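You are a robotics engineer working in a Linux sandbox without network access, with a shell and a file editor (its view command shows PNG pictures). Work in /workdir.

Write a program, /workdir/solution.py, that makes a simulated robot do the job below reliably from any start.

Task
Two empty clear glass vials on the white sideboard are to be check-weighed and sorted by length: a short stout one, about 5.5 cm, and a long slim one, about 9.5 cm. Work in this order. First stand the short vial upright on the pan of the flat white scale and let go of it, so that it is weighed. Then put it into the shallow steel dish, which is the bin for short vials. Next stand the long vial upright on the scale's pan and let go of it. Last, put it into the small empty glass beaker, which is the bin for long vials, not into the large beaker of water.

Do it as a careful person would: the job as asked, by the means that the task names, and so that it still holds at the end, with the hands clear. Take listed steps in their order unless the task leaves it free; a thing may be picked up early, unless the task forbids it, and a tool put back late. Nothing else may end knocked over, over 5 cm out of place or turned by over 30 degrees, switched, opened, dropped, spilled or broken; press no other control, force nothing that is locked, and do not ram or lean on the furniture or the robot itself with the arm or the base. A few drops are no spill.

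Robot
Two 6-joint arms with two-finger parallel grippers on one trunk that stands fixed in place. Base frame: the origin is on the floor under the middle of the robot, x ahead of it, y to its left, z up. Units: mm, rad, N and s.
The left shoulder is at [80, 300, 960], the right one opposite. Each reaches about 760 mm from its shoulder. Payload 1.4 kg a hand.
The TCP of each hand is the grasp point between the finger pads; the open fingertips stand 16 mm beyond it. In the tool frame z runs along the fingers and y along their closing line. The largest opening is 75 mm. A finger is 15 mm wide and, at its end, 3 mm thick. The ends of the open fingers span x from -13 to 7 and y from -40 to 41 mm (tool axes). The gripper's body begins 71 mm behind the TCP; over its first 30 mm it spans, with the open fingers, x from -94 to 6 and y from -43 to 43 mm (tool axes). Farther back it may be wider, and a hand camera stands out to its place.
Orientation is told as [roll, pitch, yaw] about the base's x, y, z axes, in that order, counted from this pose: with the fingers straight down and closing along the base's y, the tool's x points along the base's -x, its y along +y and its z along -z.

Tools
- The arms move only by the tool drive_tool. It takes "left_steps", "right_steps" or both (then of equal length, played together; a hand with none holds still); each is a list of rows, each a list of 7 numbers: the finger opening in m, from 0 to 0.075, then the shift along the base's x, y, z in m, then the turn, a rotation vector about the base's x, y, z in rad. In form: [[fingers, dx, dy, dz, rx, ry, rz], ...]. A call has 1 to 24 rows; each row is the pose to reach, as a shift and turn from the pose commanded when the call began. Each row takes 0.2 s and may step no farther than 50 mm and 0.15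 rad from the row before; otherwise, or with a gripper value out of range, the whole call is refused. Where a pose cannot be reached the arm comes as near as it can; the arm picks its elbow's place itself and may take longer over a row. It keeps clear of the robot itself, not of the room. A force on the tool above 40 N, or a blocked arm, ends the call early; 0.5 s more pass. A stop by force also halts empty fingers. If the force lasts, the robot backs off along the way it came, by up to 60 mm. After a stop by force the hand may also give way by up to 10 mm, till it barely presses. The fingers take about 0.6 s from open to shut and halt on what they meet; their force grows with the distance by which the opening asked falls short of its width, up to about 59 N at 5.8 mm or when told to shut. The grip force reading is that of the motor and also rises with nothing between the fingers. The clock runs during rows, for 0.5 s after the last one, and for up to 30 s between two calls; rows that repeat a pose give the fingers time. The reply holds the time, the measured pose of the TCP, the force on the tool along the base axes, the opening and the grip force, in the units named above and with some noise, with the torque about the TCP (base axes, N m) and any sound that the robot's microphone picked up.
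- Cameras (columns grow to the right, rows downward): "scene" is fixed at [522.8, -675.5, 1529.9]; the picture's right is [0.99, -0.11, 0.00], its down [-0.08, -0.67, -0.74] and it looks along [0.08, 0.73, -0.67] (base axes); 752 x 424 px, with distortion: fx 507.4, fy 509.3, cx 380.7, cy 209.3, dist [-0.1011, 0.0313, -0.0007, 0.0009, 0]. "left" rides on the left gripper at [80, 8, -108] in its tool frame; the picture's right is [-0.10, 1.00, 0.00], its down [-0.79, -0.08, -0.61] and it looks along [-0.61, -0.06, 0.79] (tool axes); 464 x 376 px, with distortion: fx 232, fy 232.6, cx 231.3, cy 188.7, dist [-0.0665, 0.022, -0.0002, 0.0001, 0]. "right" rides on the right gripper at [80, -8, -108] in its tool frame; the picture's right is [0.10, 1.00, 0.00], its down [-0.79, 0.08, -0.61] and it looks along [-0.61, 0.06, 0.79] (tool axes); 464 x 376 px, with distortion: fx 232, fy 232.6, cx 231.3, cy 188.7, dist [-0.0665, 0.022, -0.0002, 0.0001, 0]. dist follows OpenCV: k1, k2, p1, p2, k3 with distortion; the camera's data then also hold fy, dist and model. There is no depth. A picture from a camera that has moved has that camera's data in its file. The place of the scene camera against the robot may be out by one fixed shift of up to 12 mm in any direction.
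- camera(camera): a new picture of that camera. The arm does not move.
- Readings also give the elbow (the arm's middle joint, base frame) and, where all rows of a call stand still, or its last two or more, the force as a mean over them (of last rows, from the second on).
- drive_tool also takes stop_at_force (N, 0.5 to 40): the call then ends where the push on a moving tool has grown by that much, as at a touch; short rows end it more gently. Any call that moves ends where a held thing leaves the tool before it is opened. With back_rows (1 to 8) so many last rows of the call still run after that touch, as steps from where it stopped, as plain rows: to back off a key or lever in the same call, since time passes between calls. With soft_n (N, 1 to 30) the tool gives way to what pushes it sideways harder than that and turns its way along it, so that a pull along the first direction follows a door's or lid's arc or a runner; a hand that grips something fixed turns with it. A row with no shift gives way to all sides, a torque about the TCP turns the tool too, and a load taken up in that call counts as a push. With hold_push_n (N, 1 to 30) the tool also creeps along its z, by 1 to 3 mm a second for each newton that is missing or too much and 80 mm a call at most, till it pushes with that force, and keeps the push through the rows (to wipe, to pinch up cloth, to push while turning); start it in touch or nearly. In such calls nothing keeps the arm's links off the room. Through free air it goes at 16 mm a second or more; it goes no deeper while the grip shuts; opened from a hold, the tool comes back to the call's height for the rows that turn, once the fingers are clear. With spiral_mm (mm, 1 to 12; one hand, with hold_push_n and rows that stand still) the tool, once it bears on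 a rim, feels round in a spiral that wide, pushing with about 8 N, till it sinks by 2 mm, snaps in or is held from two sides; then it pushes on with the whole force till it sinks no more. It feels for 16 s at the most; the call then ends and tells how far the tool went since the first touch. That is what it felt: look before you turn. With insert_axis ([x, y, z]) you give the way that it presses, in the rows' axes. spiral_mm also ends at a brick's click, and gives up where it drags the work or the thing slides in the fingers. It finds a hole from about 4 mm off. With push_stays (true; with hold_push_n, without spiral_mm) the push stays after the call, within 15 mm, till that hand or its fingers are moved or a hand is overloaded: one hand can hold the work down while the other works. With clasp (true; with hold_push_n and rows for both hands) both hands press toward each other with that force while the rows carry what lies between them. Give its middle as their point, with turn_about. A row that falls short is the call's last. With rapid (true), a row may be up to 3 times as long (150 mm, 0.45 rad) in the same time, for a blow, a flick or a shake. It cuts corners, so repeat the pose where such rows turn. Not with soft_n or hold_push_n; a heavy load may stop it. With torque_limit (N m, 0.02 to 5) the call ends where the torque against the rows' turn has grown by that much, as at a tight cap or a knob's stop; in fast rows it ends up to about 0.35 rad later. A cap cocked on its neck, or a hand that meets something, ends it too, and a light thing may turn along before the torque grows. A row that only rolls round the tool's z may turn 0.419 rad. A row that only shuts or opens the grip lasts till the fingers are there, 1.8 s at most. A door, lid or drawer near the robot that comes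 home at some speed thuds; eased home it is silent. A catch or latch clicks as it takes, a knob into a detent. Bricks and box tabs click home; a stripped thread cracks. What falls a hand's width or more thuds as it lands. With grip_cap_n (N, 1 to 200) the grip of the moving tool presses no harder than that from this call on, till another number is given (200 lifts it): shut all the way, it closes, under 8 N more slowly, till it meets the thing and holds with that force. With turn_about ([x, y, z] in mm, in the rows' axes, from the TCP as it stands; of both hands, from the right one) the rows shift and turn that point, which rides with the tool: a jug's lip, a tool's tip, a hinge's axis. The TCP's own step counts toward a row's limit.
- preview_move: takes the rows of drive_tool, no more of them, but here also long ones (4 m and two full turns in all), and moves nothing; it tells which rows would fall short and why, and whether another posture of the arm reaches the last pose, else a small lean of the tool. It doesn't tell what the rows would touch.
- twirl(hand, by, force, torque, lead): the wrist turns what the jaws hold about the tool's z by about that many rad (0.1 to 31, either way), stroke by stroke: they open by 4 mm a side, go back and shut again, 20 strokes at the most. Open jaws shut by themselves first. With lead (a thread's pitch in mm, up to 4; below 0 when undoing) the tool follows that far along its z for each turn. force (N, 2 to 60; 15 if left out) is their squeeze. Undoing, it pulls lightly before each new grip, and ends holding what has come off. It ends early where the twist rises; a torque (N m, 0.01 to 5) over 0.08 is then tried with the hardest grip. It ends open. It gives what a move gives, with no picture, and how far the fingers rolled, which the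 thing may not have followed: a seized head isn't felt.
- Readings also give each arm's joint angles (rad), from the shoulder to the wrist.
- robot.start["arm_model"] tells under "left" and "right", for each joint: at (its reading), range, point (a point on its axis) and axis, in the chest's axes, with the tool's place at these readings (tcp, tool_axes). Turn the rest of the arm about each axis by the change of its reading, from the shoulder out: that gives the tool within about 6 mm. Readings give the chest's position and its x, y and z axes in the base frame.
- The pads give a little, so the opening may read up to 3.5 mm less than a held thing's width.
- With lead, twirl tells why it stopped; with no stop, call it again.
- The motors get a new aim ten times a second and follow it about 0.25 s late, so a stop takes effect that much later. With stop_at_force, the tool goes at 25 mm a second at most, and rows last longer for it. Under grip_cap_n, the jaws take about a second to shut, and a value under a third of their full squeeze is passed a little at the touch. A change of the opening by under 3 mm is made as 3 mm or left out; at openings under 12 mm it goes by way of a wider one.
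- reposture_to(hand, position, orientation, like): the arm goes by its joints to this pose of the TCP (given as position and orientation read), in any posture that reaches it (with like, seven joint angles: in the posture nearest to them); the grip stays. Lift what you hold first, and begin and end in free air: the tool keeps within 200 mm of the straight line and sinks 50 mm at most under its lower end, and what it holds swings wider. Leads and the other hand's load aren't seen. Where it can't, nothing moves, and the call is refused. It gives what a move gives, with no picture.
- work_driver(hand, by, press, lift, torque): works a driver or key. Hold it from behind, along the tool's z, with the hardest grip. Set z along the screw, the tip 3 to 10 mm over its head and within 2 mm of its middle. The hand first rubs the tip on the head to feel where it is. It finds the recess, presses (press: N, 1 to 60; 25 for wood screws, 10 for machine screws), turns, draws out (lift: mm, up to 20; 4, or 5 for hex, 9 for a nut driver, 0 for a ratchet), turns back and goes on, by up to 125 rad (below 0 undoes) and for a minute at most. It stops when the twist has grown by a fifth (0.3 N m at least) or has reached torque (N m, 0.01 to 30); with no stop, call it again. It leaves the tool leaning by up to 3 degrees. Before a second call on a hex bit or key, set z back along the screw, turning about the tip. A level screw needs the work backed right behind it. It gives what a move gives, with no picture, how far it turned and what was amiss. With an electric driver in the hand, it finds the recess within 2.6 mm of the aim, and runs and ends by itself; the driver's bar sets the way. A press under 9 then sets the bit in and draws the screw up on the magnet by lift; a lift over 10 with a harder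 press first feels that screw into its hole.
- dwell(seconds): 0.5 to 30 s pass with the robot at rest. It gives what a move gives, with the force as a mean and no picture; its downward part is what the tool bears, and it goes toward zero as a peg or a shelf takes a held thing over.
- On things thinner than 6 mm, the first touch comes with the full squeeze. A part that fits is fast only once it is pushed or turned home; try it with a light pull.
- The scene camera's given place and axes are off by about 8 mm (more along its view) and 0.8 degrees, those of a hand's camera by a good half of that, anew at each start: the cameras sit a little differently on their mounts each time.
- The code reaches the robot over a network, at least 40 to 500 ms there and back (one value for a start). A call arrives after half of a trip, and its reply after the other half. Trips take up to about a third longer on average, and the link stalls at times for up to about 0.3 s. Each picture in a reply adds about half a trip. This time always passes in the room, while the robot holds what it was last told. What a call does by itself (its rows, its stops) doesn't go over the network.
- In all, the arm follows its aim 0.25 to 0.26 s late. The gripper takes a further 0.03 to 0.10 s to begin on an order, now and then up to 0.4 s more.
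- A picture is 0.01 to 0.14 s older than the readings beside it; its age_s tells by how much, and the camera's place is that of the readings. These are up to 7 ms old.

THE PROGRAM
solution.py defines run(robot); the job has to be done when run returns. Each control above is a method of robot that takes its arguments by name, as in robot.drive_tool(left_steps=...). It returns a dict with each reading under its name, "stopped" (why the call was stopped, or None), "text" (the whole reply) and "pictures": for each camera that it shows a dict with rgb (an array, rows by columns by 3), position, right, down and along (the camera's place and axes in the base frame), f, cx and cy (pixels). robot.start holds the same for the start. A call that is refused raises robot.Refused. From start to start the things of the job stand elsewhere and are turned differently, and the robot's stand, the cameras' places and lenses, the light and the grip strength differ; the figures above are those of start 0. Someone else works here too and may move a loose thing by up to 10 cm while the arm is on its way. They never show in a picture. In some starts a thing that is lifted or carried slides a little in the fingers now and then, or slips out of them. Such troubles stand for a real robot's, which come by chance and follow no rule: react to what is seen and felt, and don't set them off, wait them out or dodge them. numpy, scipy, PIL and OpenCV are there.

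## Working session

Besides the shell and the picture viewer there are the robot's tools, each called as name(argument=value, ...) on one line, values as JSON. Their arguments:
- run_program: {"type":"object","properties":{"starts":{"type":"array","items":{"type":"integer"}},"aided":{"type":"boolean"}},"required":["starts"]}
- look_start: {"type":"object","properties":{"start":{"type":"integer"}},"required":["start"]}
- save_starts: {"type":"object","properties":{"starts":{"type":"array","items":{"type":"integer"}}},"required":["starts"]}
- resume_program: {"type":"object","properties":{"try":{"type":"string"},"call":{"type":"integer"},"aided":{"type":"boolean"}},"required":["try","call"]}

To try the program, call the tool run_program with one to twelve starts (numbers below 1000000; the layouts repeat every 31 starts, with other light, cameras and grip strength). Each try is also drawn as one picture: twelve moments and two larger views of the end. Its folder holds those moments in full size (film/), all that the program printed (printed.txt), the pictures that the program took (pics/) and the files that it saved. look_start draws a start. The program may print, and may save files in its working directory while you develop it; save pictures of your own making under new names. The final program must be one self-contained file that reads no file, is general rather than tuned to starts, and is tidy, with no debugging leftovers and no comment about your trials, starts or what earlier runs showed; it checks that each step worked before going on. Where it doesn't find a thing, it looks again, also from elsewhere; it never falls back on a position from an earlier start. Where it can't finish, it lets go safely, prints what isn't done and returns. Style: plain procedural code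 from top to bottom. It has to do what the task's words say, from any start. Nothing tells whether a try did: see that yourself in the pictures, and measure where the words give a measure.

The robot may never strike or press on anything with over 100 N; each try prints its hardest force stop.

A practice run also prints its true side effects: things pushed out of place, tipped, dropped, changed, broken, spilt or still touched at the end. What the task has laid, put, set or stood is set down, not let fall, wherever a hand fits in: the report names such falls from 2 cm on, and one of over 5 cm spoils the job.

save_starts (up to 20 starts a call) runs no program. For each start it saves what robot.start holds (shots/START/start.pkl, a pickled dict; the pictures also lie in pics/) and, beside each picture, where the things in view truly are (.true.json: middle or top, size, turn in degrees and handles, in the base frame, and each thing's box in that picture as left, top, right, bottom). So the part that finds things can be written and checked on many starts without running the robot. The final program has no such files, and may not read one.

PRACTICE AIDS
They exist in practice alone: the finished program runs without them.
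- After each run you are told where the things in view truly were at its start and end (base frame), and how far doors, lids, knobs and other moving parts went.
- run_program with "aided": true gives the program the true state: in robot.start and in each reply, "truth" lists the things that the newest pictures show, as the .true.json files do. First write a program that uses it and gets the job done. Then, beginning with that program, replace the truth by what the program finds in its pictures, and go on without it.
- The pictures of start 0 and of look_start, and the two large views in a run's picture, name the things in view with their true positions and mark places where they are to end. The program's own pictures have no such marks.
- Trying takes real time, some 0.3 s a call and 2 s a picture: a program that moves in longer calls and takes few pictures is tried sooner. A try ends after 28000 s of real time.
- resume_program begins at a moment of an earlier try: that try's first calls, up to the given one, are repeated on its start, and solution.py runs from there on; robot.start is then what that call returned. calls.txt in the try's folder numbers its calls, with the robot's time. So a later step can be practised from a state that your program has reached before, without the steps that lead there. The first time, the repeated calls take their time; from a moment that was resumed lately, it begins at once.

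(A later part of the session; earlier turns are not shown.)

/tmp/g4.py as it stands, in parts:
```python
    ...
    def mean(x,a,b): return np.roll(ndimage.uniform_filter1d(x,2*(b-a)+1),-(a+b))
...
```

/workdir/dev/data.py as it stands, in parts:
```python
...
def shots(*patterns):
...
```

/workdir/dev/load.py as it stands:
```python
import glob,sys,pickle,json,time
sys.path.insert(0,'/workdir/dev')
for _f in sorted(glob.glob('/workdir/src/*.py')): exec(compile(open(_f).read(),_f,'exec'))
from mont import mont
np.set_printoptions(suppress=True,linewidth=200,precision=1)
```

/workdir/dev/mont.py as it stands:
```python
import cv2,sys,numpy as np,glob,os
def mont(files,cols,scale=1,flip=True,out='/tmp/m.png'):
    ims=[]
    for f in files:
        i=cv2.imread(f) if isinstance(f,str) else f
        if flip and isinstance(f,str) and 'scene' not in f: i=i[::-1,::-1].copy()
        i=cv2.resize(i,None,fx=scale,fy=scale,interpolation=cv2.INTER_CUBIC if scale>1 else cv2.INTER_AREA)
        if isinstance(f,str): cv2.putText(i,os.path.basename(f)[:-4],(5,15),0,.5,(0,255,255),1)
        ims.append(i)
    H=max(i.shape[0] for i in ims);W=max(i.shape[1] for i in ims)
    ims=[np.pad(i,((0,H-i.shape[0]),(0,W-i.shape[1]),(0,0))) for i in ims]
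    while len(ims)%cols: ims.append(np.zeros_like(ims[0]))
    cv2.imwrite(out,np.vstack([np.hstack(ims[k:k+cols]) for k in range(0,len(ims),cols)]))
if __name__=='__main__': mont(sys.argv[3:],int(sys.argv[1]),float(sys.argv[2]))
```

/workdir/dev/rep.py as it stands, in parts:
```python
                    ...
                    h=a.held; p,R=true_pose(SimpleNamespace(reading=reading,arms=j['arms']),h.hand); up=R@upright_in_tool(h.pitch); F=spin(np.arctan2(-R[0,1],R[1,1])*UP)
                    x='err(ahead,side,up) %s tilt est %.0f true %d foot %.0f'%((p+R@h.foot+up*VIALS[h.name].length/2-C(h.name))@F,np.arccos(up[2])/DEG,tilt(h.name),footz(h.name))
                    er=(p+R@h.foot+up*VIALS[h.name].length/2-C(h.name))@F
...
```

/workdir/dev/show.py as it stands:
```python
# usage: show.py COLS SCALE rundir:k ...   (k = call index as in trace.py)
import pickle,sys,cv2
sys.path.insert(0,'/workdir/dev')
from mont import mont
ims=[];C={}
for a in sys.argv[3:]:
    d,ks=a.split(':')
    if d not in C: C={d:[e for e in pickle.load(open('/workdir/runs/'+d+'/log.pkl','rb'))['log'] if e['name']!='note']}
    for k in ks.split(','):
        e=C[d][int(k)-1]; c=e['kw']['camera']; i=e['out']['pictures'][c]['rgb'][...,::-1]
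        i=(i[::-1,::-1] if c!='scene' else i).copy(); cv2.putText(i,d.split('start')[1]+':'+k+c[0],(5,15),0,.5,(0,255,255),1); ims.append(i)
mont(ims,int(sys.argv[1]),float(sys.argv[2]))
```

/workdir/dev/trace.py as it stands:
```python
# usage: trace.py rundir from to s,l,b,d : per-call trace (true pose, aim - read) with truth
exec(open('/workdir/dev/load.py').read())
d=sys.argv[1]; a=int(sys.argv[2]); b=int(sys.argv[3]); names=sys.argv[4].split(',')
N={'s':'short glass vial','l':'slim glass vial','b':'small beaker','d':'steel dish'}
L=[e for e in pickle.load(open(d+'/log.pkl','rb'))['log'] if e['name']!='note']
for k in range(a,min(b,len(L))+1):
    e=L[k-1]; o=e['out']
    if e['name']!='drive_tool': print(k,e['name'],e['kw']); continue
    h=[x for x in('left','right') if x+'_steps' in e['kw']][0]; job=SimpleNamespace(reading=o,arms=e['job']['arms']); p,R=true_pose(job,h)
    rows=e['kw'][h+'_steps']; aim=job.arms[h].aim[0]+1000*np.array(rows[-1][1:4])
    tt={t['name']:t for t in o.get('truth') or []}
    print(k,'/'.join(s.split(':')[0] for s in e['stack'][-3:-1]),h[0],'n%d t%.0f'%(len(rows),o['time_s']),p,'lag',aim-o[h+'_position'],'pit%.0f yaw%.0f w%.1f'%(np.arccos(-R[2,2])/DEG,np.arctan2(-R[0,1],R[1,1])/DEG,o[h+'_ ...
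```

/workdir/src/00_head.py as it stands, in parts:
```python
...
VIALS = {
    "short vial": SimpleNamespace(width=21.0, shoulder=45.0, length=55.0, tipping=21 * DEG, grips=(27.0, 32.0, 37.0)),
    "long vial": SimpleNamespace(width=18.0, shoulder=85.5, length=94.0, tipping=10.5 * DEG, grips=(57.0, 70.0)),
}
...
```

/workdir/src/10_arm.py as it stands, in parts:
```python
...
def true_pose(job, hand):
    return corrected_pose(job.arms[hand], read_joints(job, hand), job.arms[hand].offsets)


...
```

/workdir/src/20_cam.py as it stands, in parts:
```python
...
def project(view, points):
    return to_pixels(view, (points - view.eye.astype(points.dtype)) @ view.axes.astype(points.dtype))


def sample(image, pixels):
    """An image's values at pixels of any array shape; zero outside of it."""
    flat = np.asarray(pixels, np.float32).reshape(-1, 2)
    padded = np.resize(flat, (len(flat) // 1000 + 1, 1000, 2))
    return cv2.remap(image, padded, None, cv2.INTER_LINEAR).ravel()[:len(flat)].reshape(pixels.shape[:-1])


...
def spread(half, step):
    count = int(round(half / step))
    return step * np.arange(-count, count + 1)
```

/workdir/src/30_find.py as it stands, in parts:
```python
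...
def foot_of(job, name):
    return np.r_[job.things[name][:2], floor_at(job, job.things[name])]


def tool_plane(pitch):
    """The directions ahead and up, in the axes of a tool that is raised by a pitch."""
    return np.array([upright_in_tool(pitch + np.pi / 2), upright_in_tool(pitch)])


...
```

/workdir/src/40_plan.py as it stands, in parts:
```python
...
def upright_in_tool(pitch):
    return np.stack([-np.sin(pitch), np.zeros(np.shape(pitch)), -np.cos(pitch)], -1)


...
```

```bash
cd /workdir && python3 dev/rep.py 1 runs/014_start* | grep -v "hover \|set_down \|let_go  " | sed 's/err(ahead,side,up)/e/; s/NO:hover NO:set_down let_go/TOP/g' | cut -c1-170
```

```text
   30 take  -> {hand=right width=20.7 pitch=0.94 foot=[30.3  0.  21.5]}  e [-1.   2.2 21.1] tilt est 0 true 15 foot 803
   31 update_grip  -> None  e [-1.   2.2 21.6] tilt est 0 true 15 foot 803
   33   scale shifts [2. 0. 0.] tilt 0->0 in set_down/hover/travel/move
   45 find_vial short vial -> 0.35  err [1.9 3.1] tilt 90 LYING at [611.  47.] -170°
   54   short vial shifts [-2.  6. -1.] tilt 90->90 in stand_up/close_on/set_fingers
   56 close_on left short vial -> {hand=left width=20.7 pitch=-0.78 foot=[-12.2   0.   20. ]}  
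   56 plan_laying [500. 177. 814.] 
   66 stand_up short vial -> True 2s 
   73 find_vial short vial -> 0.32  err [ 2.7 -0.6] tilt 90 LYING at [502. 188.] 105°
   82   short vial shifts [ 6.  2. -1.] tilt 90->90 in stand_up/close_on/set_fingers
   84 close_on left short vial -> {hand=left width=20.7 pitch=0.95 foot=[18.6 -0.  18.5]}  
   94 release short vial foot 818->818 tilt 2->0
   96 stand_up short vial -> True  
   102 find_vial short vial -> 0.32  err [3.9 2.8] tilt 0 upright
   120 release short vial foot 818->818 tilt 0->0
   152 find_vial short vial -> 0.31  err [ 1.1 -4.9] tilt 90 LYING at [612. -24.] 135°
   161 close_on left short vial -> {hand=left width=20.7 pitch=-0.64 foot=[-9.1 -0.  19. ]}  
   161 plan_laying [521.  92. 814.] 
   168 feel_down left -> True  e [ 0.4 -0.5  3.5] tilt est 89 true 95 foot 799
   169   short vial shifts [-1. -1. -1.] tilt 95->90 in stand_up/let_go/back_off/set_fingers
   170 stand_up short vial -> True 2s 
   177 find_vial short vial -> 0.25  err [ 5.2 -0. ] tilt 90 LYING at [521.  85.] -135°
   185   short vial shifts [ 4. -3.  0.] tilt 90->90 in stand_up/close_on/set_fingers
   187 close_on left short vial -> {hand=left width=20.7 pitch=0.94 foot=[16.1 -0.  22. ]}  
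   201 release short vial foot 818->818 tilt 1->0
   203 stand_up short vial -> True  
   211 find_vial short vial -> 0.34  err [ 0.1 -5. ] tilt 0 upright
   231   short vial shifts [-1.  0. -1.] tilt 4->0 in set_down/back_off/set_fingers
   231 release short vial foot 804->804 tilt 4->0
   260 find_vial long vial -> 0.26  err [0.3 1.8] tilt 90 LYING at [640. -95.] -5°
   264 find_vial long vial -> 0.28  err [-1.2  2.8] tilt 90 LYING at [639. -94.] -5°
   272   long vial shifts [1. 3. 0.] tilt 90->90 in stand_up/close_on/set_fingers
   274 close_on right long vial -> {hand=right width=17.2 pitch=2.37 foot=[ 38.7  -0.  -35. ]}  
   274 plan_laying [ 499. -330.  814.] 
   282 stand_up long vial -> True  
   288 find_vial long vial -> 0.38  err [-0.1  0.3] tilt 90 LYING at [ 501. -324.] -90°
   297 close_on right long vial -> {hand=right width=17.2 pitch=0.9 foot=[41.   0.  38.7]}  
   309 release long vial foot 818->818 tilt 2->0
   311 stand_up long vial -> True  
   318 find_vial long vial -> 0.3  err [5.7 4.1] tilt 0 upright
   340   long vial shifts [ 1.  1. -3.] tilt 2->1 in set_down/back_off/set_fingers
   340 release long vial foot 820->818 tilt 2->1
   370 find_vial long vial -> 0.22  err [1.4 3.2] tilt 90 LYING at [ 611. -110.] 5°
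   379 close_on right long vial -> {hand=right width=17.2 pitch=2.36 foot=[ 38.4  -0.  -33.5]}  
   379 plan_laying [ 499. -330.  814.] 
   387 stand_up long vial -> True  
   394 find_vial long vial -> 0.35  err [-1.3 -4.4] tilt 90 LYING at [ 500. -327.] 90°
   402 close_on right long vial -> {hand=right width=17.2 pitch=0.89 foot=[40.  -0.  40.7]}  
   416 release long vial foot 818->818 tilt 0->0
   418 stand_up long vial -> True  
   426 find_vial long vial -> 0.34  err [1.6 2.8] tilt 0 upright
   438 relocate beaker -> True  err [  4.1 -17. ] score 0.64
   441 lower_into_beaker right -> True  e [ 2.   0.  -0.2] tilt est 0 true 1 foot 811 vial-beaker [-2.  3.]
   442   long vial shifts [ 1.  0. -8.] tilt 1->0 in set_down/back_off/set_fingers
   442 release long vial foot 811->803 tilt 1->0
   44 find_vial short vial -> 0.3  err [  4.9 -11.8] tilt 90 LYING at [506.  53.] -70°
   51   short vial shifts [-3. -2.  0.] tilt 90->90 in stand_up/close_on/set_fingers
   51   scale shifts [2. 1. 0.] tilt 0->0 in stand_up/close_on/set_fingers
   53 close_on right short vial -> {hand=right width=20.6 pitch=1.03 foot=[20.8  0.  22.9]}  
   59 update_grip  -> None  e [-3.3  2.1 15.7] tilt est 1 true 176 foot 824
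   59 update_lean  -> None  e [-3.3  2.1 15.7] tilt est 3 true 176 foot 824
   64 feel_down right -> True  e [-2.5  4.7 13.5] tilt est 3 true 176 foot 817
   66   short vial shifts [2. 0. 0.] tilt 176->180 in stand_up/set_down/back_off/set_fingers
   66 release short vial foot 817->818 tilt 176->180
   68 stand_up short vial -> True  
   75 find_vial short vial -> 0.44  err [4.9 2.9] tilt 180 upright
   80   short vial shifts [-5. -2.  1.] tilt 180->179 in take/close_on/set_fingers
   82 take  -> {hand=right width=20.4 pitch=0.87 foot=[23.2 -0.  20.1]}  e [11.4  4.   1.9] tilt est 0 true 179 foot 840
   83 update_grip  -> None  e [11.4  4.   1.9] tilt est 0 true 179 foot 840
   87 update_grip  -> None  e [11.2  4.   1.1] tilt est 0 true 179 foot 840
   87 update_lean  -> None  e [11.2  4.   1.1] tilt est 0 true 179 foot 840
   92 feel_down right -> True  e [10.8  4.2 -1.2] tilt est 0 true 178 foot 818
   94 release short vial foot 818->818 tilt 178->180
   97 sight short vial -> ([ 2.1 -3.1  0. ] 0.34)  err [6.1 9.4]
   102 relocate short vial -> True  err [  5.6 -13.1] score 0.38
   104 relocate short vial -> True  err [ 13.1 -14.6] score 0.28
   104 spot left short vial -> True  err [ 13.1 -14.6]
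   106 sight short vial -> ([0.3 0.7 0. ] 0.39)  err [ 13.1 -14.6]
   108 sight short vial -> ([-0.3 -0.7  0. ] 0.26)  err [ 13.4 -13.9]
   109   short vial shifts [-2. -4.  1.] tilt 180->178 in take/close_on/set_fingers
   111 take  -> {hand=left width=25.6 pitch=1.01 foot=[28.4 -0.  18.7]}  e [18.3 -2.9  1.4] tilt est 0 true 177 foot 843
   112 update_grip  -> None  e [18.3 -2.9  0.4] tilt est 0 true 177 foot 843
   126 find_vial short vial -> 0.27  err [-0.  -1.3] tilt 90 LYING at [574.  68.] -125°
   130 find_vial short vial -> 0.22  err [-0.  -2.8] tilt 90 LYING at [574.  66.] -120°
   139   short vial shifts [ 3. -2.  0.] tilt 90->90 in stand_up/close_on/set_fingers
   141 close_on right short vial -> {hand=right width=20.6 pitch=-0.79 foot=[-12.8  -0.   18.8]}  
   141 plan_laying [ 498. -483.  814.] 
   151 stand_up short vial -> True 3s 
   159 find_vial short vial -> 0.37  err [ 0.2 -1.3] tilt 90 LYING at [ 499. -480.] 75°
   167 close_on right short vial -> {hand=right width=20.6 pitch=0.89 foot=[16.7  0.  21.3]}  
   181 release short vial foot 818->818 tilt 2->0
   183 stand_up short vial -> True  
   190 find_vial short vial -> 0.37  err [ 0.1 -7.1] tilt 0 upright
   211 release short vial foot 804->804 tilt 3->0
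   224   long vial shifts [-5. -3.  0.] tilt 0->0 in take/close_on/set_fingers
   226 take  -> {hand=right width=16.6 pitch=0.81 foot=[43.6  0.  38.7]}  e [10.2 -0.1  0.8] tilt est 0 true 0 foot 825
   227 update_grip  -> None  e [10.2 -0.1  0.8] tilt est 0 true 0 foot 825
   240 find_vial long vial -> 0.21  err [44.3  7. ] tilt 90 LYING at [ 516. -115.] -10°
   244 find_vial long vial -> 0.18  err [-4.2 -1. ] tilt 90 LYING at [ 468. -123.] -165°
   259 find_vial long vial -> 0.3 48s err [392.1 355.5] tilt 90 LYING at [864. 234.] -80°
   260 travel right -> False  
   262 travel right -> False  
   263 find_vial long vial -> 0.35  err [306.6 443.5] tilt 90 LYING at [779. 322.] -170°
   264 travel right -> False  
   266 travel right -> False  
   267 find_vial long vial -> 0.29  err [302.1 439.5] tilt 90 LYING at [774. 318.] -170°
   267 stand_up long vial -> False  
   267 transfer long vial scale -> False 57s 
   27   short vial shifts [-2. -3.  1.] tilt 0->1 in take/close_on/set_fingers
   43 find_vial short vial -> 0.34  err [2.9 2.9] tilt 90 LYING at [679. -81.] 105°
   43 stand_up short vial -> False  
   43 transfer short vial scale -> False 8s 
   43 find_vial short vial -> 0.35  err [2.2 4.2] tilt 90 LYING at [572. 116.] 145°
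   47 find_vial short vial -> 0.28  err [5.2 2.7] tilt 90 LYING at [575. 115.] 145°
   55   short vial shifts [3. 3. 0.] tilt 90->90 in stand_up/close_on/set_fingers
   57 close_on left short vial -> {hand=left width=20.8 pitch=-1.0 foot=[-15.8   0.   15.6]}  
   57 plan_laying [501. 327. 814.] 
   66 stand_up short vial -> True 2s 
   73 find_vial short vial -> 0.32  err [ 3.8 -1. ] tilt 90 LYING at [507. 334.] 95°
   74   short vial shifts [30. 85.  0.] tilt 90->90 in stand_up/travel/move
   91 close_on left short vial -> None  
   93 ! stand_up/back_off/move  heard: thud
   93 stand_up short vial -> True  
   100 find_vial short vial -> 0.31  err [ 0.3 -2.5] tilt 90 LYING at [533. 418.] 100°
   104 find_vial short vial -> 0.27  err [-2.2 -3. ] tilt 90 LYING at [531. 417.] 95°
   112   short vial shifts [ 3. -8.  0.] tilt 90->90 in stand_up/close_on/set_fingers
   114 close_on left short vial -> {hand=left width=20.8 pitch=1.28 foot=[21.2  0.  12. ]}  
   114 plan_laying [501. 327. 814.] 
   122 stand_up short vial -> True 2s 
   129 find_vial short vial -> 0.34  err [ 3.6 -0.5] tilt 90 LYING at [505. 325.] 95°
   138   short vial shifts [5. 0. 0.] tilt 90->90 in stand_up/close_on/set_fingers
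   140 close_on left short vial -> {hand=left width=20.8 pitch=0.89 foot=[20.3 -0.  23.1]}  
   150   short vial shifts [ 3. -1. -1.] tilt 1->0 in stand_up/set_down/back_off/set_fingers
   150 release short vial foot 818->818 tilt 1->0
   152 stand_up short vial -> True  
   158 find_vial short vial -> 0.42  err [7.7 1.9] tilt 0 upright
   165 take  -> {hand=right width=27.5 pitch=0.87 foot=[23.9  0.  18.9]}  e [10.   1.7  1.2] tilt est 0 true 0 foot 843
   166 update_grip  -> None  e [10.   1.7  1.2] tilt est 0 true 0 foot 843
   176 release short vial foot 818->818 tilt 0->0
   189   short vial shifts [ 3. -4.  1.] tilt 0->0 in take/close_on/set_fingers
   194 travel right -> False  
   195 ! set_down/hover/set_fingers  heard: thud
   208 find_vial short vial -> 0.32  err [ 3.2 -2.7] tilt 90 LYING at [587.  -4.] -130°
   216   short vial shifts [ 4. -4.  0.] tilt 90->90 in stand_up/close_on/set_fingers
   218 close_on right short vial -> {hand=right width=20.8 pitch=-0.79 foot=[-11.5   0.   18.3]}  
   218 plan_laying [ 502. -417.  814.] 
   227 stand_up short vial -> True 2s 
   228 ! spot/look_down_on/travel/move  right hand out of reach, approached as far as the arm can: row 9 (row 9: joint 6 at its end (1 is at the shoulder); short by 9.0 m
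   229 ! spot/look_down_on/travel/move  right hand out of reach, approached as far as the arm can: row 1 (row 1: joint 6 at its end (1 is at the shoulder); short by 11.0 
   230 ! spot/look_down_on/travel/move  right hand out of reach, approached as far as the arm can: row 1 (row 1: joint 6 at its end (1 is at the shoulder); short by 23.0 
   230 travel right -> False  
   231 relocate dish -> True  err [ 136.4 -130. ] 25° score 0.76
   232 ! spot/look_down_on/travel/move  right hand out of reach, approached as far as the arm can: row 2 (row 2: joint 6 at its end (1 is at the shoulder); short by 18.0 
   233 ! spot/look_down_on/travel/move  right hand out of reach, approached as far as the arm can: row 1 (row 1: joint 6 at its end (1 is at the shoulder); short by 10.0 
   234 ! spot/look_down_on/travel/move  right hand out of reach, approached as far as the arm can: row 1 (row 1: joint 6 at its end (1 is at the shoulder); short by 23.0 
   234 travel right -> False  
   235 relocate dish -> True  err [ 149.9 -125.5] 25° score 0.85
   235 spot right dish -> True  err [ 149.9 -125.5] 25°
   236 relocate dish -> True  err [ 160.4 -112. ] 19° score 0.85
   237 ! examine/look_down_on/travel/move  right hand out of reach, approached as far as the arm can: row 1 (row 1: joint 6 at its end (1 is at the shoulder); short by 22
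   238 ! examine/look_down_on/travel/move  right hand out of reach, approached as far as the arm can: row 1 (row 1: joint 6 at its end (1 is at the shoulder); short by 11
   239 ! examine/look_down_on/travel/move  right hand out of reach, approached as far as the arm can: row 1 (row 1: joint 6 at its end (1 is at the shoulder); short by 29
   239 travel right -> False  
   241 ! examine/look_down_on/travel/move  right hand out of reach, approached as far as the arm can: row 1 (row 1: joint 6 at its end (1 is at the shoulder); short by 25
   242 ! examine/look_down_on/travel/move  right hand out of reach, approached as far as the arm can: row 1 (row 1: joint 6 at its end (1 is at the shoulder); short by 31
   243 ! examine/look_down_on/travel/move  right hand out of reach, approached as far as the arm can: row 1 (row 1: joint 6 at its end (1 is at the shoulder); short by 29
   243 travel right -> False  
   244 find_vial short vial -> 0.18  err [-16.7   9. ] tilt 90 LYING at [ 486. -416.] 25°
   245 ! stand_up/travel/move  right hand out of reach, approached as far as the arm can: row 1 (row 1: joint 6 at its end (1 is at the shoulder); short by 18.0 
   246 ! stand_up/travel/move  right hand out of reach, approached as far as the arm can: row 1 (row 1: joint 6 at its end (1 is at the shoulder); short by 12.0 
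   247 ! stand_up/travel/move  right hand out of reach, approached as far as the arm can: row 1 (row 1: joint 6 at its end (1 is at the shoulder); short by 19.0 
   247 travel right -> False  
   247 stand_up short vial -> True  
   248 ! spot/look_down_on/travel/move  right hand out of reach, approached as far as the arm can: row 1 (row 1: joint 6 at its end (1 is at the shoulder); short by 31.0 
   249 ! spot/look_down_on/travel/move  right hand out of reach, approached as far as the arm can: row 1 (row 1: joint 6 at its end (1 is at the shoulder); short by 31.0 
   250 ! spot/look_down_on/travel/move  right hand out of reach, approached as far as the arm can: row 1 (row 1: joint 6 at its end (1 is at the shoulder); short by 29.0 
   250 travel right -> False  
   251 relocate dish -> True  err [224.9   3. ] -16° score 0.83
   252 ! spot/look_down_on/travel/move  right hand out of reach, approached as far as the arm can: row 1 (row 1: joint 6 at its end (1 is at the shoulder); short by 33.0 
   253 ! spot/look_down_on/travel/move  right hand out of reach, approached as far as the arm can: row 1 (row 1: joint 6 at its end (1 is at the shoulder); short by 31.0 
   254 ! spot/look_down_on/travel/move  right hand out of reach, approached as far as the arm can: row 1 (row 1: joint 6 at its end (1 is at the shoulder); short by 29.0 
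   254 travel right -> False  
   255 relocate dish -> True  err [226.4   7.5] -20° score 0.84
   255 spot right dish -> True  err [226.4   7.5] -20°
   256 relocate dish -> True  err [226.4   7.5] -20° score 0.83
   257 ! examine/look_down_on/travel/move  right hand out of reach, approached as far as the arm can: row 1 (row 1: joint 6 at its end (1 is at the shoulder); short by 29
   258 ! examine/look_down_on/travel/move  right hand out of reach, approached as far as the arm can: row 1 (row 1: joint 6 at its end (1 is at the shoulder); short by 19
   259 ! examine/look_down_on/travel/move  right hand out of reach, approached as far as the arm can: row 1 (row 1: joint 6 at its end (1 is at the shoulder); short by 18
   259 travel right -> False  
   261 ! examine/look_down_on/travel/move  right hand out of reach, approached as far as the arm can: row 1 (row 1: joint 6 at its end (1 is at the shoulder); short by 15
   262 ! examine/look_down_on/travel/move  right hand out of reach, approached as far as the arm can: row 1 (row 1: joint 6 at its end (1 is at the shoulder); short by 19
   263 ! examine/look_down_on/travel/move  right hand out of reach, approached as far as the arm can: row 1 (row 1: joint 6 at its end (1 is at the shoulder); short by 18
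   263 travel right -> False  
   264 find_vial short vial -> 0.08  err [-16.7 118. ] tilt 90 LYING at [ 486. -307.] 15°
   265 ! examine/park/travel/move  right hand out of reach, approached as far as the arm can: row 1 (row 1: joint 6 at its end (1 is at the shoulder); short by 19.0 
   266 ! examine/park/travel/move  right hand out of reach, approached as far as the arm can: row 1 (row 1: joint 6 at its end (1 is at the shoulder); short by 19.0 
   267 ! examine/park/travel/move  right hand out of reach, approached as far as the arm can: row 1 (row 1: joint 6 at its end (1 is at the shoulder); short by 19.0 
   267 travel right -> False  
   275 ! examine/survey/travel/move  right hand out of reach, approached as far as the arm can: row 1 (row 1: joint 6 at its end (1 is at the shoulder); short by 17.0 
   276 ! examine/survey/travel/move  right hand out of reach, approached as far as the arm can: row 1 (row 1: joint 6 at its end (1 is at the shoulder); short by 16.0 
   277 ! examine/survey/travel/move  right hand out of reach, approached as far as the arm can: row 1 (row 1: joint 6 at its end (1 is at the shoulder); short by 16.0 
   277 travel right -> False  
   279 ! examine/survey/travel/move  right hand out of reach, approached as far as the arm can: row 1 (row 1: joint 6 at its end (1 is at the shoulder); short by 15.0 
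   280 ! examine/survey/travel/move  right hand out of reach, approached as far as the arm can: row 1 (row 1: joint 6 at its end (1 is at the shoulder); short by 13.0 
   281 ! examine/survey/travel/move  right hand out of reach, approached as far as the arm can: row 1 (row 1: joint 6 at its end (1 is at the shoulder); short by 12.0 
   281 travel right -> False  
   283 ! examine/survey/travel/move  right hand out of reach, approached as far as the arm can: row 1 (row 1: joint 6 at its end (1 is at the shoulder); short by 16.0 
   284 ! examine/survey/travel/move  right hand out of reach, approached as far as the arm can: row 1 (row 1: joint 6 at its end (1 is at the shoulder); short by 15.0 
   285 ! examine/survey/travel/move  right hand out of reach, approached as far as the arm can: row 1 (row 1: joint 6 at its end (1 is at the shoulder); short by 15.0 
   285 travel right -> False  
   287 ! examine/survey/park/travel/move  right hand out of reach, approached as far as the arm can: row 1 (row 1: joint 6 at its end (1 is at the shoulder); short by 13.
   288 ! examine/survey/park/travel/move  right hand out of reach, approached as far as the arm can: row 1 (row 1: joint 6 at its end (1 is at the shoulder); short by 8.0
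   289 ! examine/survey/park/travel/move  right hand out of reach, approached as far as the arm can: row 1 (row 1: joint 6 at its end (1 is at the shoulder); short by 10.
   289 travel right -> False  
   289 find_vial short vial -> 0.25 49s err [367.4 624. ] tilt 90 upright
   290 ! examine/look_down_on/travel/move  right hand out of reach, approached as far as the arm can: row 1 (row 1: joint 6 at its end (1 is at the shoulder); short by 13
   291 ! examine/look_down_on/travel/move  right hand out of reach, approached as far as the arm can: row 1 (row 1: joint 6 at its end (1 is at the shoulder); short by 8.
   292 ! examine/look_down_on/travel/move  right hand out of reach, approached as far as the arm can: row 1 (row 1: joint 6 at its end (1 is at the shoulder); short by 8.
   292 travel right -> False  
   295 travel right -> False  
   296 find_vial short vial -> 0.18  err [355.4 620. ] tilt 90 LYING at [858. 195.] -85°
   296 stand_up short vial -> False  
   296 transfer short vial dish -> False 67s 
   297 travel right -> False  
```

```bash
cd /workdir
python3 dev/trace.py runs/014_start41 26 34 s | cut -c1-150; python3 dev/trace.py runs/012_start41 26 40 s | cut -c1-150; python3 dev/show.py 2 1.5 014_start41:29,31 >/dev/null; sed -n 1,94p src/10_arm.py
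```

```text
26 camera {'camera': 'right'}
27 settle/nudge r n3 t57 [605.3  84.8 837.2] lag [ 0.5 -1.6 -7.8] pit54 yaw25 w52.3 s[607, 83, 827] f800 t0 
28 close_on/set_fingers r n3 t60 [605.4  84.8 837.1] lag [ 0.4 -1.6 -7.7] pit54 yaw25 w20.7 s[607, 84, 828] f800 t0 
29 camera {'camera': 'right'}
30 close_on/move r n6 t62 [605.5  84.7 862.7] lag [ 2.7  1.1 15.8] pit54 yaw26 w20.3 s[607, 83, 832] f803 t15 
31 camera {'camera': 'right'}
32 travel/move r n24 t68 [577.   27.3 960. ] lag [ 0.9 -2.6 -5.6] pit83 yaw26 w20.3 s[592, 34, 935] f908 t45 
33 travel/move r n9 t70 [612.6  46.  894.4] lag [  1.4  -1.3 -13.2] pit87 yaw26 w20.3 s[630, 53, 871] f845 t48 
34 hover/set_fingers r n2 t72 [612.5  46.8 895.9] lag [  1.5  -2.1 -14.7] pit87 yaw26 w69.8 s[609, 44, 811] f800 t90 
26 camera {'camera': 'right'}
27 take/move r n4 t61 [607.1  86.4 837.3] lag [-0.4 -2.2 -8.7] pit54 yaw25 w52.3 s[607, 83, 827] f800 t0 
28 take/set_fingers r n3 t64 [605.9  85.3 833.3] lag [ 0.8 -1.2 -4.7] pit53 yaw26 w20.7 s[606, 84, 828] f800 t0 
29 camera {'camera': 'right'}
30 take/move r n6 t66 [605.3  85.3 856.7] lag [ 3.5  1.1 18.2] pit53 yaw26 w20.7 s[605, 83, 850] f822 t0 
31 camera {'camera': 'right'}
32 travel/move r n17 t70 [624.2 -46.9 876.2] lag [ 0.2 -0.1 -8.8] pit53 yaw24 w20.3 s[625, -48, 852] f823 t21 
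33 travel/move l n15 t74 [563.3  34.5 944.3] lag [-0.8 -2.  -2.7] pit50 yaw-56 w2.0 s[625, -48, 852] f822 t21 
34 camera {'camera': 'left'}
35 camera {'camera': 'right'}
36 travel/move r n4 t75 [624.5 -46.8 890. ] lag [ 3.6  1.4 15.9] pit53 yaw24 w20.3 s[624, -47, 865] f835 t21 
37 travel/move l n4 t77 [562.9  34.6 943.8] lag [-3.2 -1.  -1.6] pit50 yaw-56 w2.0 s[625, -47, 865] f836 t21 
38 camera {'camera': 'left'}
39 camera {'camera': 'right'}
40 feel_down/move r n5 t79 [624.6 -46.1 871.7] lag [-0.2 -1.  -7.8] pit53 yaw24 w20.3 s[626, -47, 847] f818 t21 
# ---------------------------------------------------------------- kinematics and motion

def heading(angle):
    """Level unit vector(s) at an angle from the base's x."""
    return np.stack([np.cos(angle), np.sin(angle), np.zeros(np.shape(angle))], -1)


def spin(rotvec):
    return Rotation.from_rotvec(rotvec).as_matrix()


def turn_between(start, end):
    return Rotation.from_matrix(end @ start.T).as_rotvec()


def tool_axes(pitch, yaw):
    """Axes of a tool that points along yaw, raised by pitch from straight down, closing level."""
    pitch, yaw = np.broadcast_arrays(pitch, yaw)
    sin, cos, ahead = np.sin(pitch)[..., None], np.cos(pitch)[..., None], heading(yaw)
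    return np.stack([-cos * ahead - sin * UP, heading(yaw + np.pi / 2), sin * ahead - cos * UP], -1)


def arm_foot(hand):
    return np.array([60.0, 300.0 * SIDE[hand], 0.0])


def bearing(origin, point):
    offset = np.asarray(point)[..., :2] - origin[:2]
    return np.arctan2(offset[..., 1], offset[..., 0])


def joint_angles(hand, position, axes, offsets=0.0):
    """Joint readings for tool pose(s), and the reach that is left there (below 0: out of reach)."""
    wrist = position + axes @ WRIST_IN_TOOL - arm_foot(hand)
    swing = np.arctan2(wrist[..., 1], wrist[..., 0])
    along, across = (np.einsum("...i,...ij->...j", heading(a), axes) for a in (swing, swing + np.pi / 2))
    slope = np.arctan2(along[..., 2], axes[..., 2, 2]) % (2 * np.pi)
    out = np.hypot(wrist[..., 0], wrist[..., 1]) - 20 - WRIST_LINK * np.sin(slope)
    rise = wrist[..., 2] - SHOULDER_Z - WRIST_LINK * np.cos(slope)
    span = np.hypot(out, rise)
    bend = np.arccos(np.clip((span ** 2 - UPPER_ARM ** 2 - FOREARM ** 2) / (2 * UPPER_ARM * FOREARM), -1, 1))
    shoulder = np.arctan2(out, rise) - np.arctan2(FOREARM * np.sin(bend), UPPER_ARM + FOREARM * np.cos(bend))
    elbow = bend + ELBOW_BEND
    joints = np.stack([swing, shoulder, elbow, slope - shoulder - elbow,
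                       np.arcsin(across[..., 2]), np.arctan2(across[..., 0], across[..., 1])], -1) - offsets
    to_stops = np.minimum(joints - JOINT_LOW, JOINT_HIGH - joints).min(-1)
    return joints, np.minimum(UPPER_ARM + FOREARM - span, 200 * to_stops)


def tool_pose(hand, joints):
    swing, shoulder, elbow, wrist, sideways, roll = joints
    slopes = np.array([shoulder, shoulder + elbow - ELBOW_BEND, shoulder + elbow + wrist])
    links = np.array([UPPER_ARM, FOREARM, WRIST_LINK])
    centre = (arm_foot(hand) + (20 + links @ np.sin(slopes)) * heading(swing)
              + (SHOULDER_Z + links @ np.cos(slopes)) * UP)
    axes = tool_axes(np.pi - slopes[2], swing) @ spin([-sideways, 0, 0]) @ spin([0, 0, roll])
    return centre - axes @ WRIST_IN_TOOL, axes


def read_pose(job, hand):
    """The tool's pose as the motors tell it."""
    axes = Rotation.from_euler("xyz", job.reading[hand + "_orientation"]).as_matrix() @ FINGERS_DOWN
    return np.array(job.reading[hand + "_position"], float), axes


def read_joints(job, hand):
    return joint_angles(hand, *read_pose(job, hand))[0]


def corrected_pose(arm, joints, offsets):
    """Where the tool is when its joints lie off their readings.  At the arm's first pose its place reads true."""
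    position, axes = tool_pose(arm.hand, joints + offsets)
    return position + anchor_shift(arm, offsets), axes


def anchor_shift(arm, offsets):
    return tool_pose(arm.hand, arm.first_joints)[0] - tool_pose(arm.hand, arm.first_joints + offsets)[0]


def true_pose(job, hand):
    return corrected_pose(job.arms[hand], read_joints(job, hand), job.arms[hand].offsets)


def solve(job, hand, position, axes):
    """The joint readings at true pose(s) of the tool, and the reach that is left there."""
    arm = job.arms[hand]
    return joint_angles(hand, position - anchor_shift(arm, arm.offsets), axes, arm.offsets)


def between(poses, step):
    """The poses along straight lines through the given ones, at most a step apart."""
    positions, turned = [], []
    for (start, start_axes), (end, end_axes) in zip(poses, poses[1:]):
        turn = turn_between(start_axes, end_axes)
```

View /tmp/m.png

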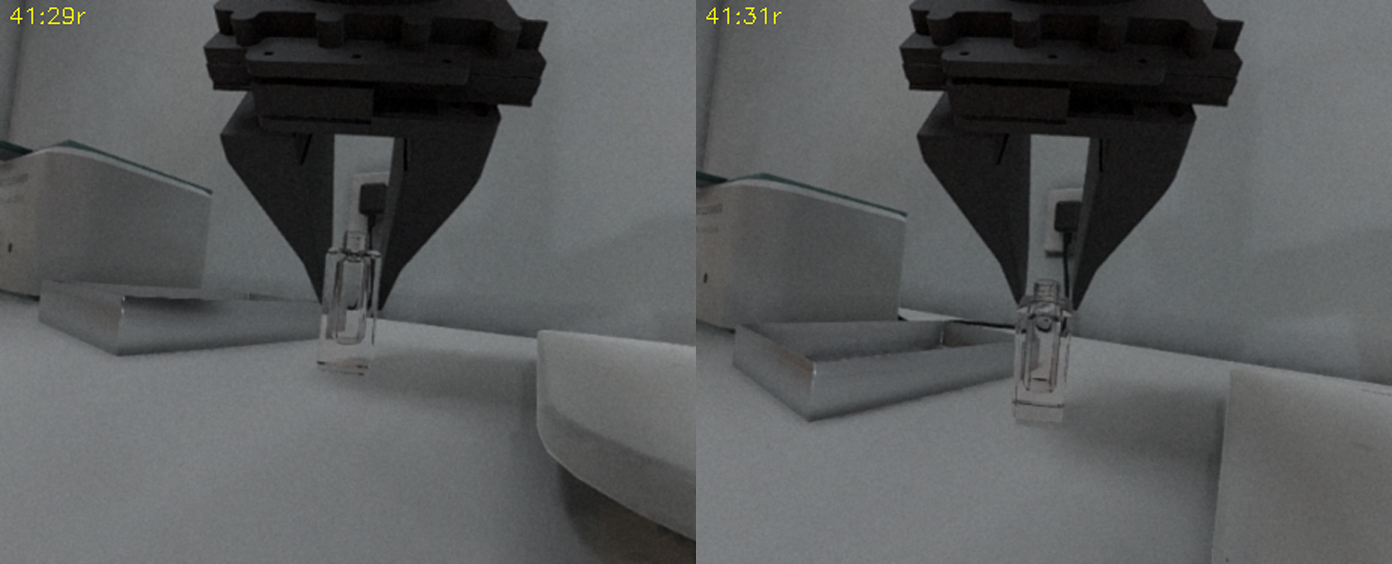

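```bash
cd /workdir && cat > /tmp/f.py <<'E'
exec(open('/workdir/dev/data.py').read())
from mont import mont
def strip_of(job,held,view,lo=-32,hi=70,w=8):
    position, axes = true_pose(job, held.hand)
    ahead, up = tool_plane(held.pitch)
    heights = np.arange(lo, hi, 0.5)
    points = (held.foot @ ahead) * ahead + heights[:, None, None] * up + spread(w, 0.5)[:, None] * [0, 1, 0]
    return heights,sample(view.light, project(view, position + points @ axes.T))
def mean_over(values, start, end):
    return np.roll(ndimage.uniform_filter1d(values, 2 * (end - start) + 1), -start - end)
if __name__=='__main__':
  ims=[]
  for s in shots('014_start41'):
    if s.k==31:
        v=s.view(); h=s.held; heights,strip=strip_of(s.job,h,v)
        level, upright = (np.tanh((ndimage.grey_closing(strip, size) - strip) / 0.4)[:, 6:-6].mean(1) for size in ((15, 1), (1, 9)))
        sc=mean_over(level, -1, 1) + 1.5 * mean_over(upright, -12, 8) - 0.7 * mean_over(level + upright, 14, 20)
        print('expected',h.foot@upright_in_tool(h.pitch)+h.shoulder, h.shoulder)
        for i in range(20,120,4): print('%5.1f lev %.2f up %.2f sc %.2f'%(heights[i],level[i-2:i+2].max(),upright[i-2:i+2].mean(),sc[i-2:i+2].max()))
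E
python3 /tmp/f.py; ls /tmp/*.py | tr '\n' ' '
```

```text
expected 9.5 46.610823666553244
-22.0 lev 0.52 up 0.17 sc 0.38
-20.0 lev 0.54 up 0.19 sc 0.42
-18.0 lev 0.36 up 0.16 sc 0.43
-16.0 lev 0.61 up 0.25 sc 0.61
-14.0 lev 0.19 up 0.08 sc 0.44
-12.0 lev 0.15 up 0.06 sc 0.32
-10.0 lev 0.43 up 0.07 sc 0.37
 -8.0 lev 0.12 up 0.10 sc 0.19
 -6.0 lev 0.20 up 0.21 sc 0.10
 -4.0 lev 0.36 up 0.28 sc 0.29
 -2.0 lev 0.29 up 0.14 sc 0.29
  0.0 lev 0.12 up 0.01 sc 0.17
  2.0 lev 0.01 up 0.00 sc 0.06
  4.0 lev 0.01 up 0.00 sc 0.03
  6.0 lev 0.04 up 0.01 sc 0.04
  8.0 lev 0.53 up 0.01 sc 0.42
 10.0 lev 0.70 up 0.02 sc 0.58
 12.0 lev 0.56 up 0.01 sc 0.40
 14.0 lev 0.02 up 0.03 sc -0.02
 16.0 lev 0.02 up 0.03 sc 0.03
 18.0 lev 0.02 up 0.04 sc 0.03
 20.0 lev 0.21 up 0.05 sc 0.12
 22.0 lev 0.19 up 0.05 sc 0.12
 24.0 lev 0.09 up 0.09 sc 0.09
 26.0 lev 0.09 up 0.05 sc 0.13
/tmp/a.py /tmp/b.py /tmp/b1.py /tmp/b2.py /tmp/b3.py /tmp/c.py /tmp/c1.py /tmp/c2.py /tmp/c3.py /tmp/c4.py /tmp/c5.py /tmp/c6.py /tmp/c7.py /tmp/c8.py /tmp/c9.py /tmp/d.py /tmp/d1.py /tmp/d2.py /tmp/d3.py /tmp/e.py /tmp/f.py /tmp/g1.py /tmp/g2.py /tmp/g3.py /tmp/g4.py /tmp/l1.py /tmp/l2.py /tmp/l3.py /tmp/pairs.py /tmp/s1.py /tmp/s2.py /tmp/s3.py /tmp/s4.py /tmp/s5.py /tmp/t.py /tmp/t0.py /tmp/v1.py /tmp/v2.py /tmp/w1.py /tmp/w2.py /tmp/w3.py /tmp/w4.py /tmp/w5.py /tmp/w6.py /tmp/w7.py 
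```

```bash
cd /workdir && cat > /tmp/g.py <<'E'
exec(open('/tmp/f.py').read().split("if __name__")[0])
import os
if not os.path.exists('/tmp/strips.pkl') or len(sys.argv)>1:
    D=[]
    for s in shots('009_*','011_*','012_*','013_*','014_*',*sys.argv[1:]):
        if not(s.fns[-1] in('update_grip','close_on') or (s.fns[-1]=='take' and s.job.reading[s.hand+'_grip_width']<32)): continue
        h=s.held
        if h is None:
            name=[n for n in VIALS if TN[n] in s.T]; p,R=true_pose(s.job,s.hand); name=min(name,key=lambda n:np.linalg.norm(s.T[TN[n]]['centre']-p))
            if s.T[TN[name]]['tilt']>5: continue
            pitch=np.arctan2(-R[2,0],-R[2,2]); h=SimpleNamespace(name=name,hand=s.hand,pitch=pitch,foot=(foot_of(s.job,name)-p)@R*[1,0,1]); grasp=True
        else: grasp=False
        if h.hand!=s.hand or s.job.reading[s.hand+'_grip_width']<12: continue
        p,R=true_pose(s.job,s.hand); up=R@upright_in_tool(h.pitch); t=s.T[TN[h.name]]
        if t['tilt']>100: continue
        true=(np.array(t['centre'])-p)@up+VIALS[h.name].shoulder-VIALS[h.name].length/2
        D.append(dict(run=s.run,k=s.k,name=h.name,grasp=grasp,true=true,exp=h.foot@upright_in_tool(h.pitch)+VIALS[h.name].shoulder,strip=strip_of(s.job,h,s.view())[1],tilt=t['tilt']))
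    pickle.dump(D,open('/tmp/strips.pkl','wb'))
D=pickle.load(open('/tmp/strips.pkl','rb')); heights=np.arange(-32,70,.5)
def evalu(f,label):
    bad=[]; margins=[]
    for d in D:
        level, upright = (np.tanh((ndimage.grey_closing(d['strip'], size) - d['strip']) / 0.4)[:, 6:-6].mean(1) for size in ((15, 1), (1, 9)))
        sc=f(level,upright); near=abs(heights-d['true']-1)<6
        if not near.any() or d['true']<-20: continue
        far=(abs(heights-d['true']-1)>9)&(heights>-18)&(heights<d['true']+25)&(heights>d['true']-30)
        m=sc[near].max()-sc[far].max(); margins.append(m)
        if m<0.1: bad.append('%s:%d(%.2f,%+.0f)'%(d['run'],d['k'],m,heights[far][sc[far].argmax()]-d['true']))
    print(label,len(margins),np.percentile(margins,[0,1,3,10,50]).round(2),len(bad),' '.join(bad[:8]))
evalu(lambda l,u: mean_over(l,-1,1)+1.5*mean_over(u,-12,8)-0.7*mean_over(l+u,14,20),'now')
for a,b,g in ((-12,8,.1),(-8,0,.1),(-8,2,.15),(-6,6,.15),(-12,8,.2),(-6,8,.25)):
    evalu(lambda l,u: mean_over(l,-1,1)*np.tanh(mean_over(u,a,b)/g)+1.5*mean_over(u,-12,8)-0.7*mean_over(l+u,14,20),'gate %d %d %.2f'%(a,b,g))
E
python3 /tmp/g.py
```

```text
now 460 [-0.1  0.1  0.3  0.5  0.7] 4 009_6:165(-0.09,+10) 012_49:31(0.05,+18) 013_44:105(-0.04,-28) 014_41:31(0.03,+23)
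gate -12 8 0.10 460 [-0.3  0.2  0.3  0.4  0.7] 3 009_6:165(-0.09,+10) 013_44:105(-0.31,-28) 013_51:165(-0.25,-30)
gate -8 0 0.10 460 [-0.3  0.2  0.2  0.4  0.7] 3 009_6:165(-0.11,+10) 013_44:105(-0.31,-28) 013_51:165(-0.22,-30)
gate -8 2 0.15 460 [-0.4  0.1  0.2  0.3  0.6] 3 009_6:165(-0.13,+10) 013_44:105(-0.38,-28) 013_51:165(-0.34,-30)
gate -6 6 0.15 460 [-0.4  0.2  0.2  0.4  0.7] 3 009_6:165(-0.10,+10) 013_44:105(-0.36,-28) 013_51:165(-0.36,-30)
gate -12 8 0.20 460 [-0.4  0.1  0.2  0.3  0.6] 3 009_6:165(-0.09,+10) 013_44:105(-0.41,-28) 013_51:165(-0.35,-30)
gate -6 8 0.25 460 [-0.5  0.1  0.2  0.3  0.5] 3 009_6:165(-0.09,+10) 013_44:105(-0.47,-28) 013_51:165(-0.39,-30)
```

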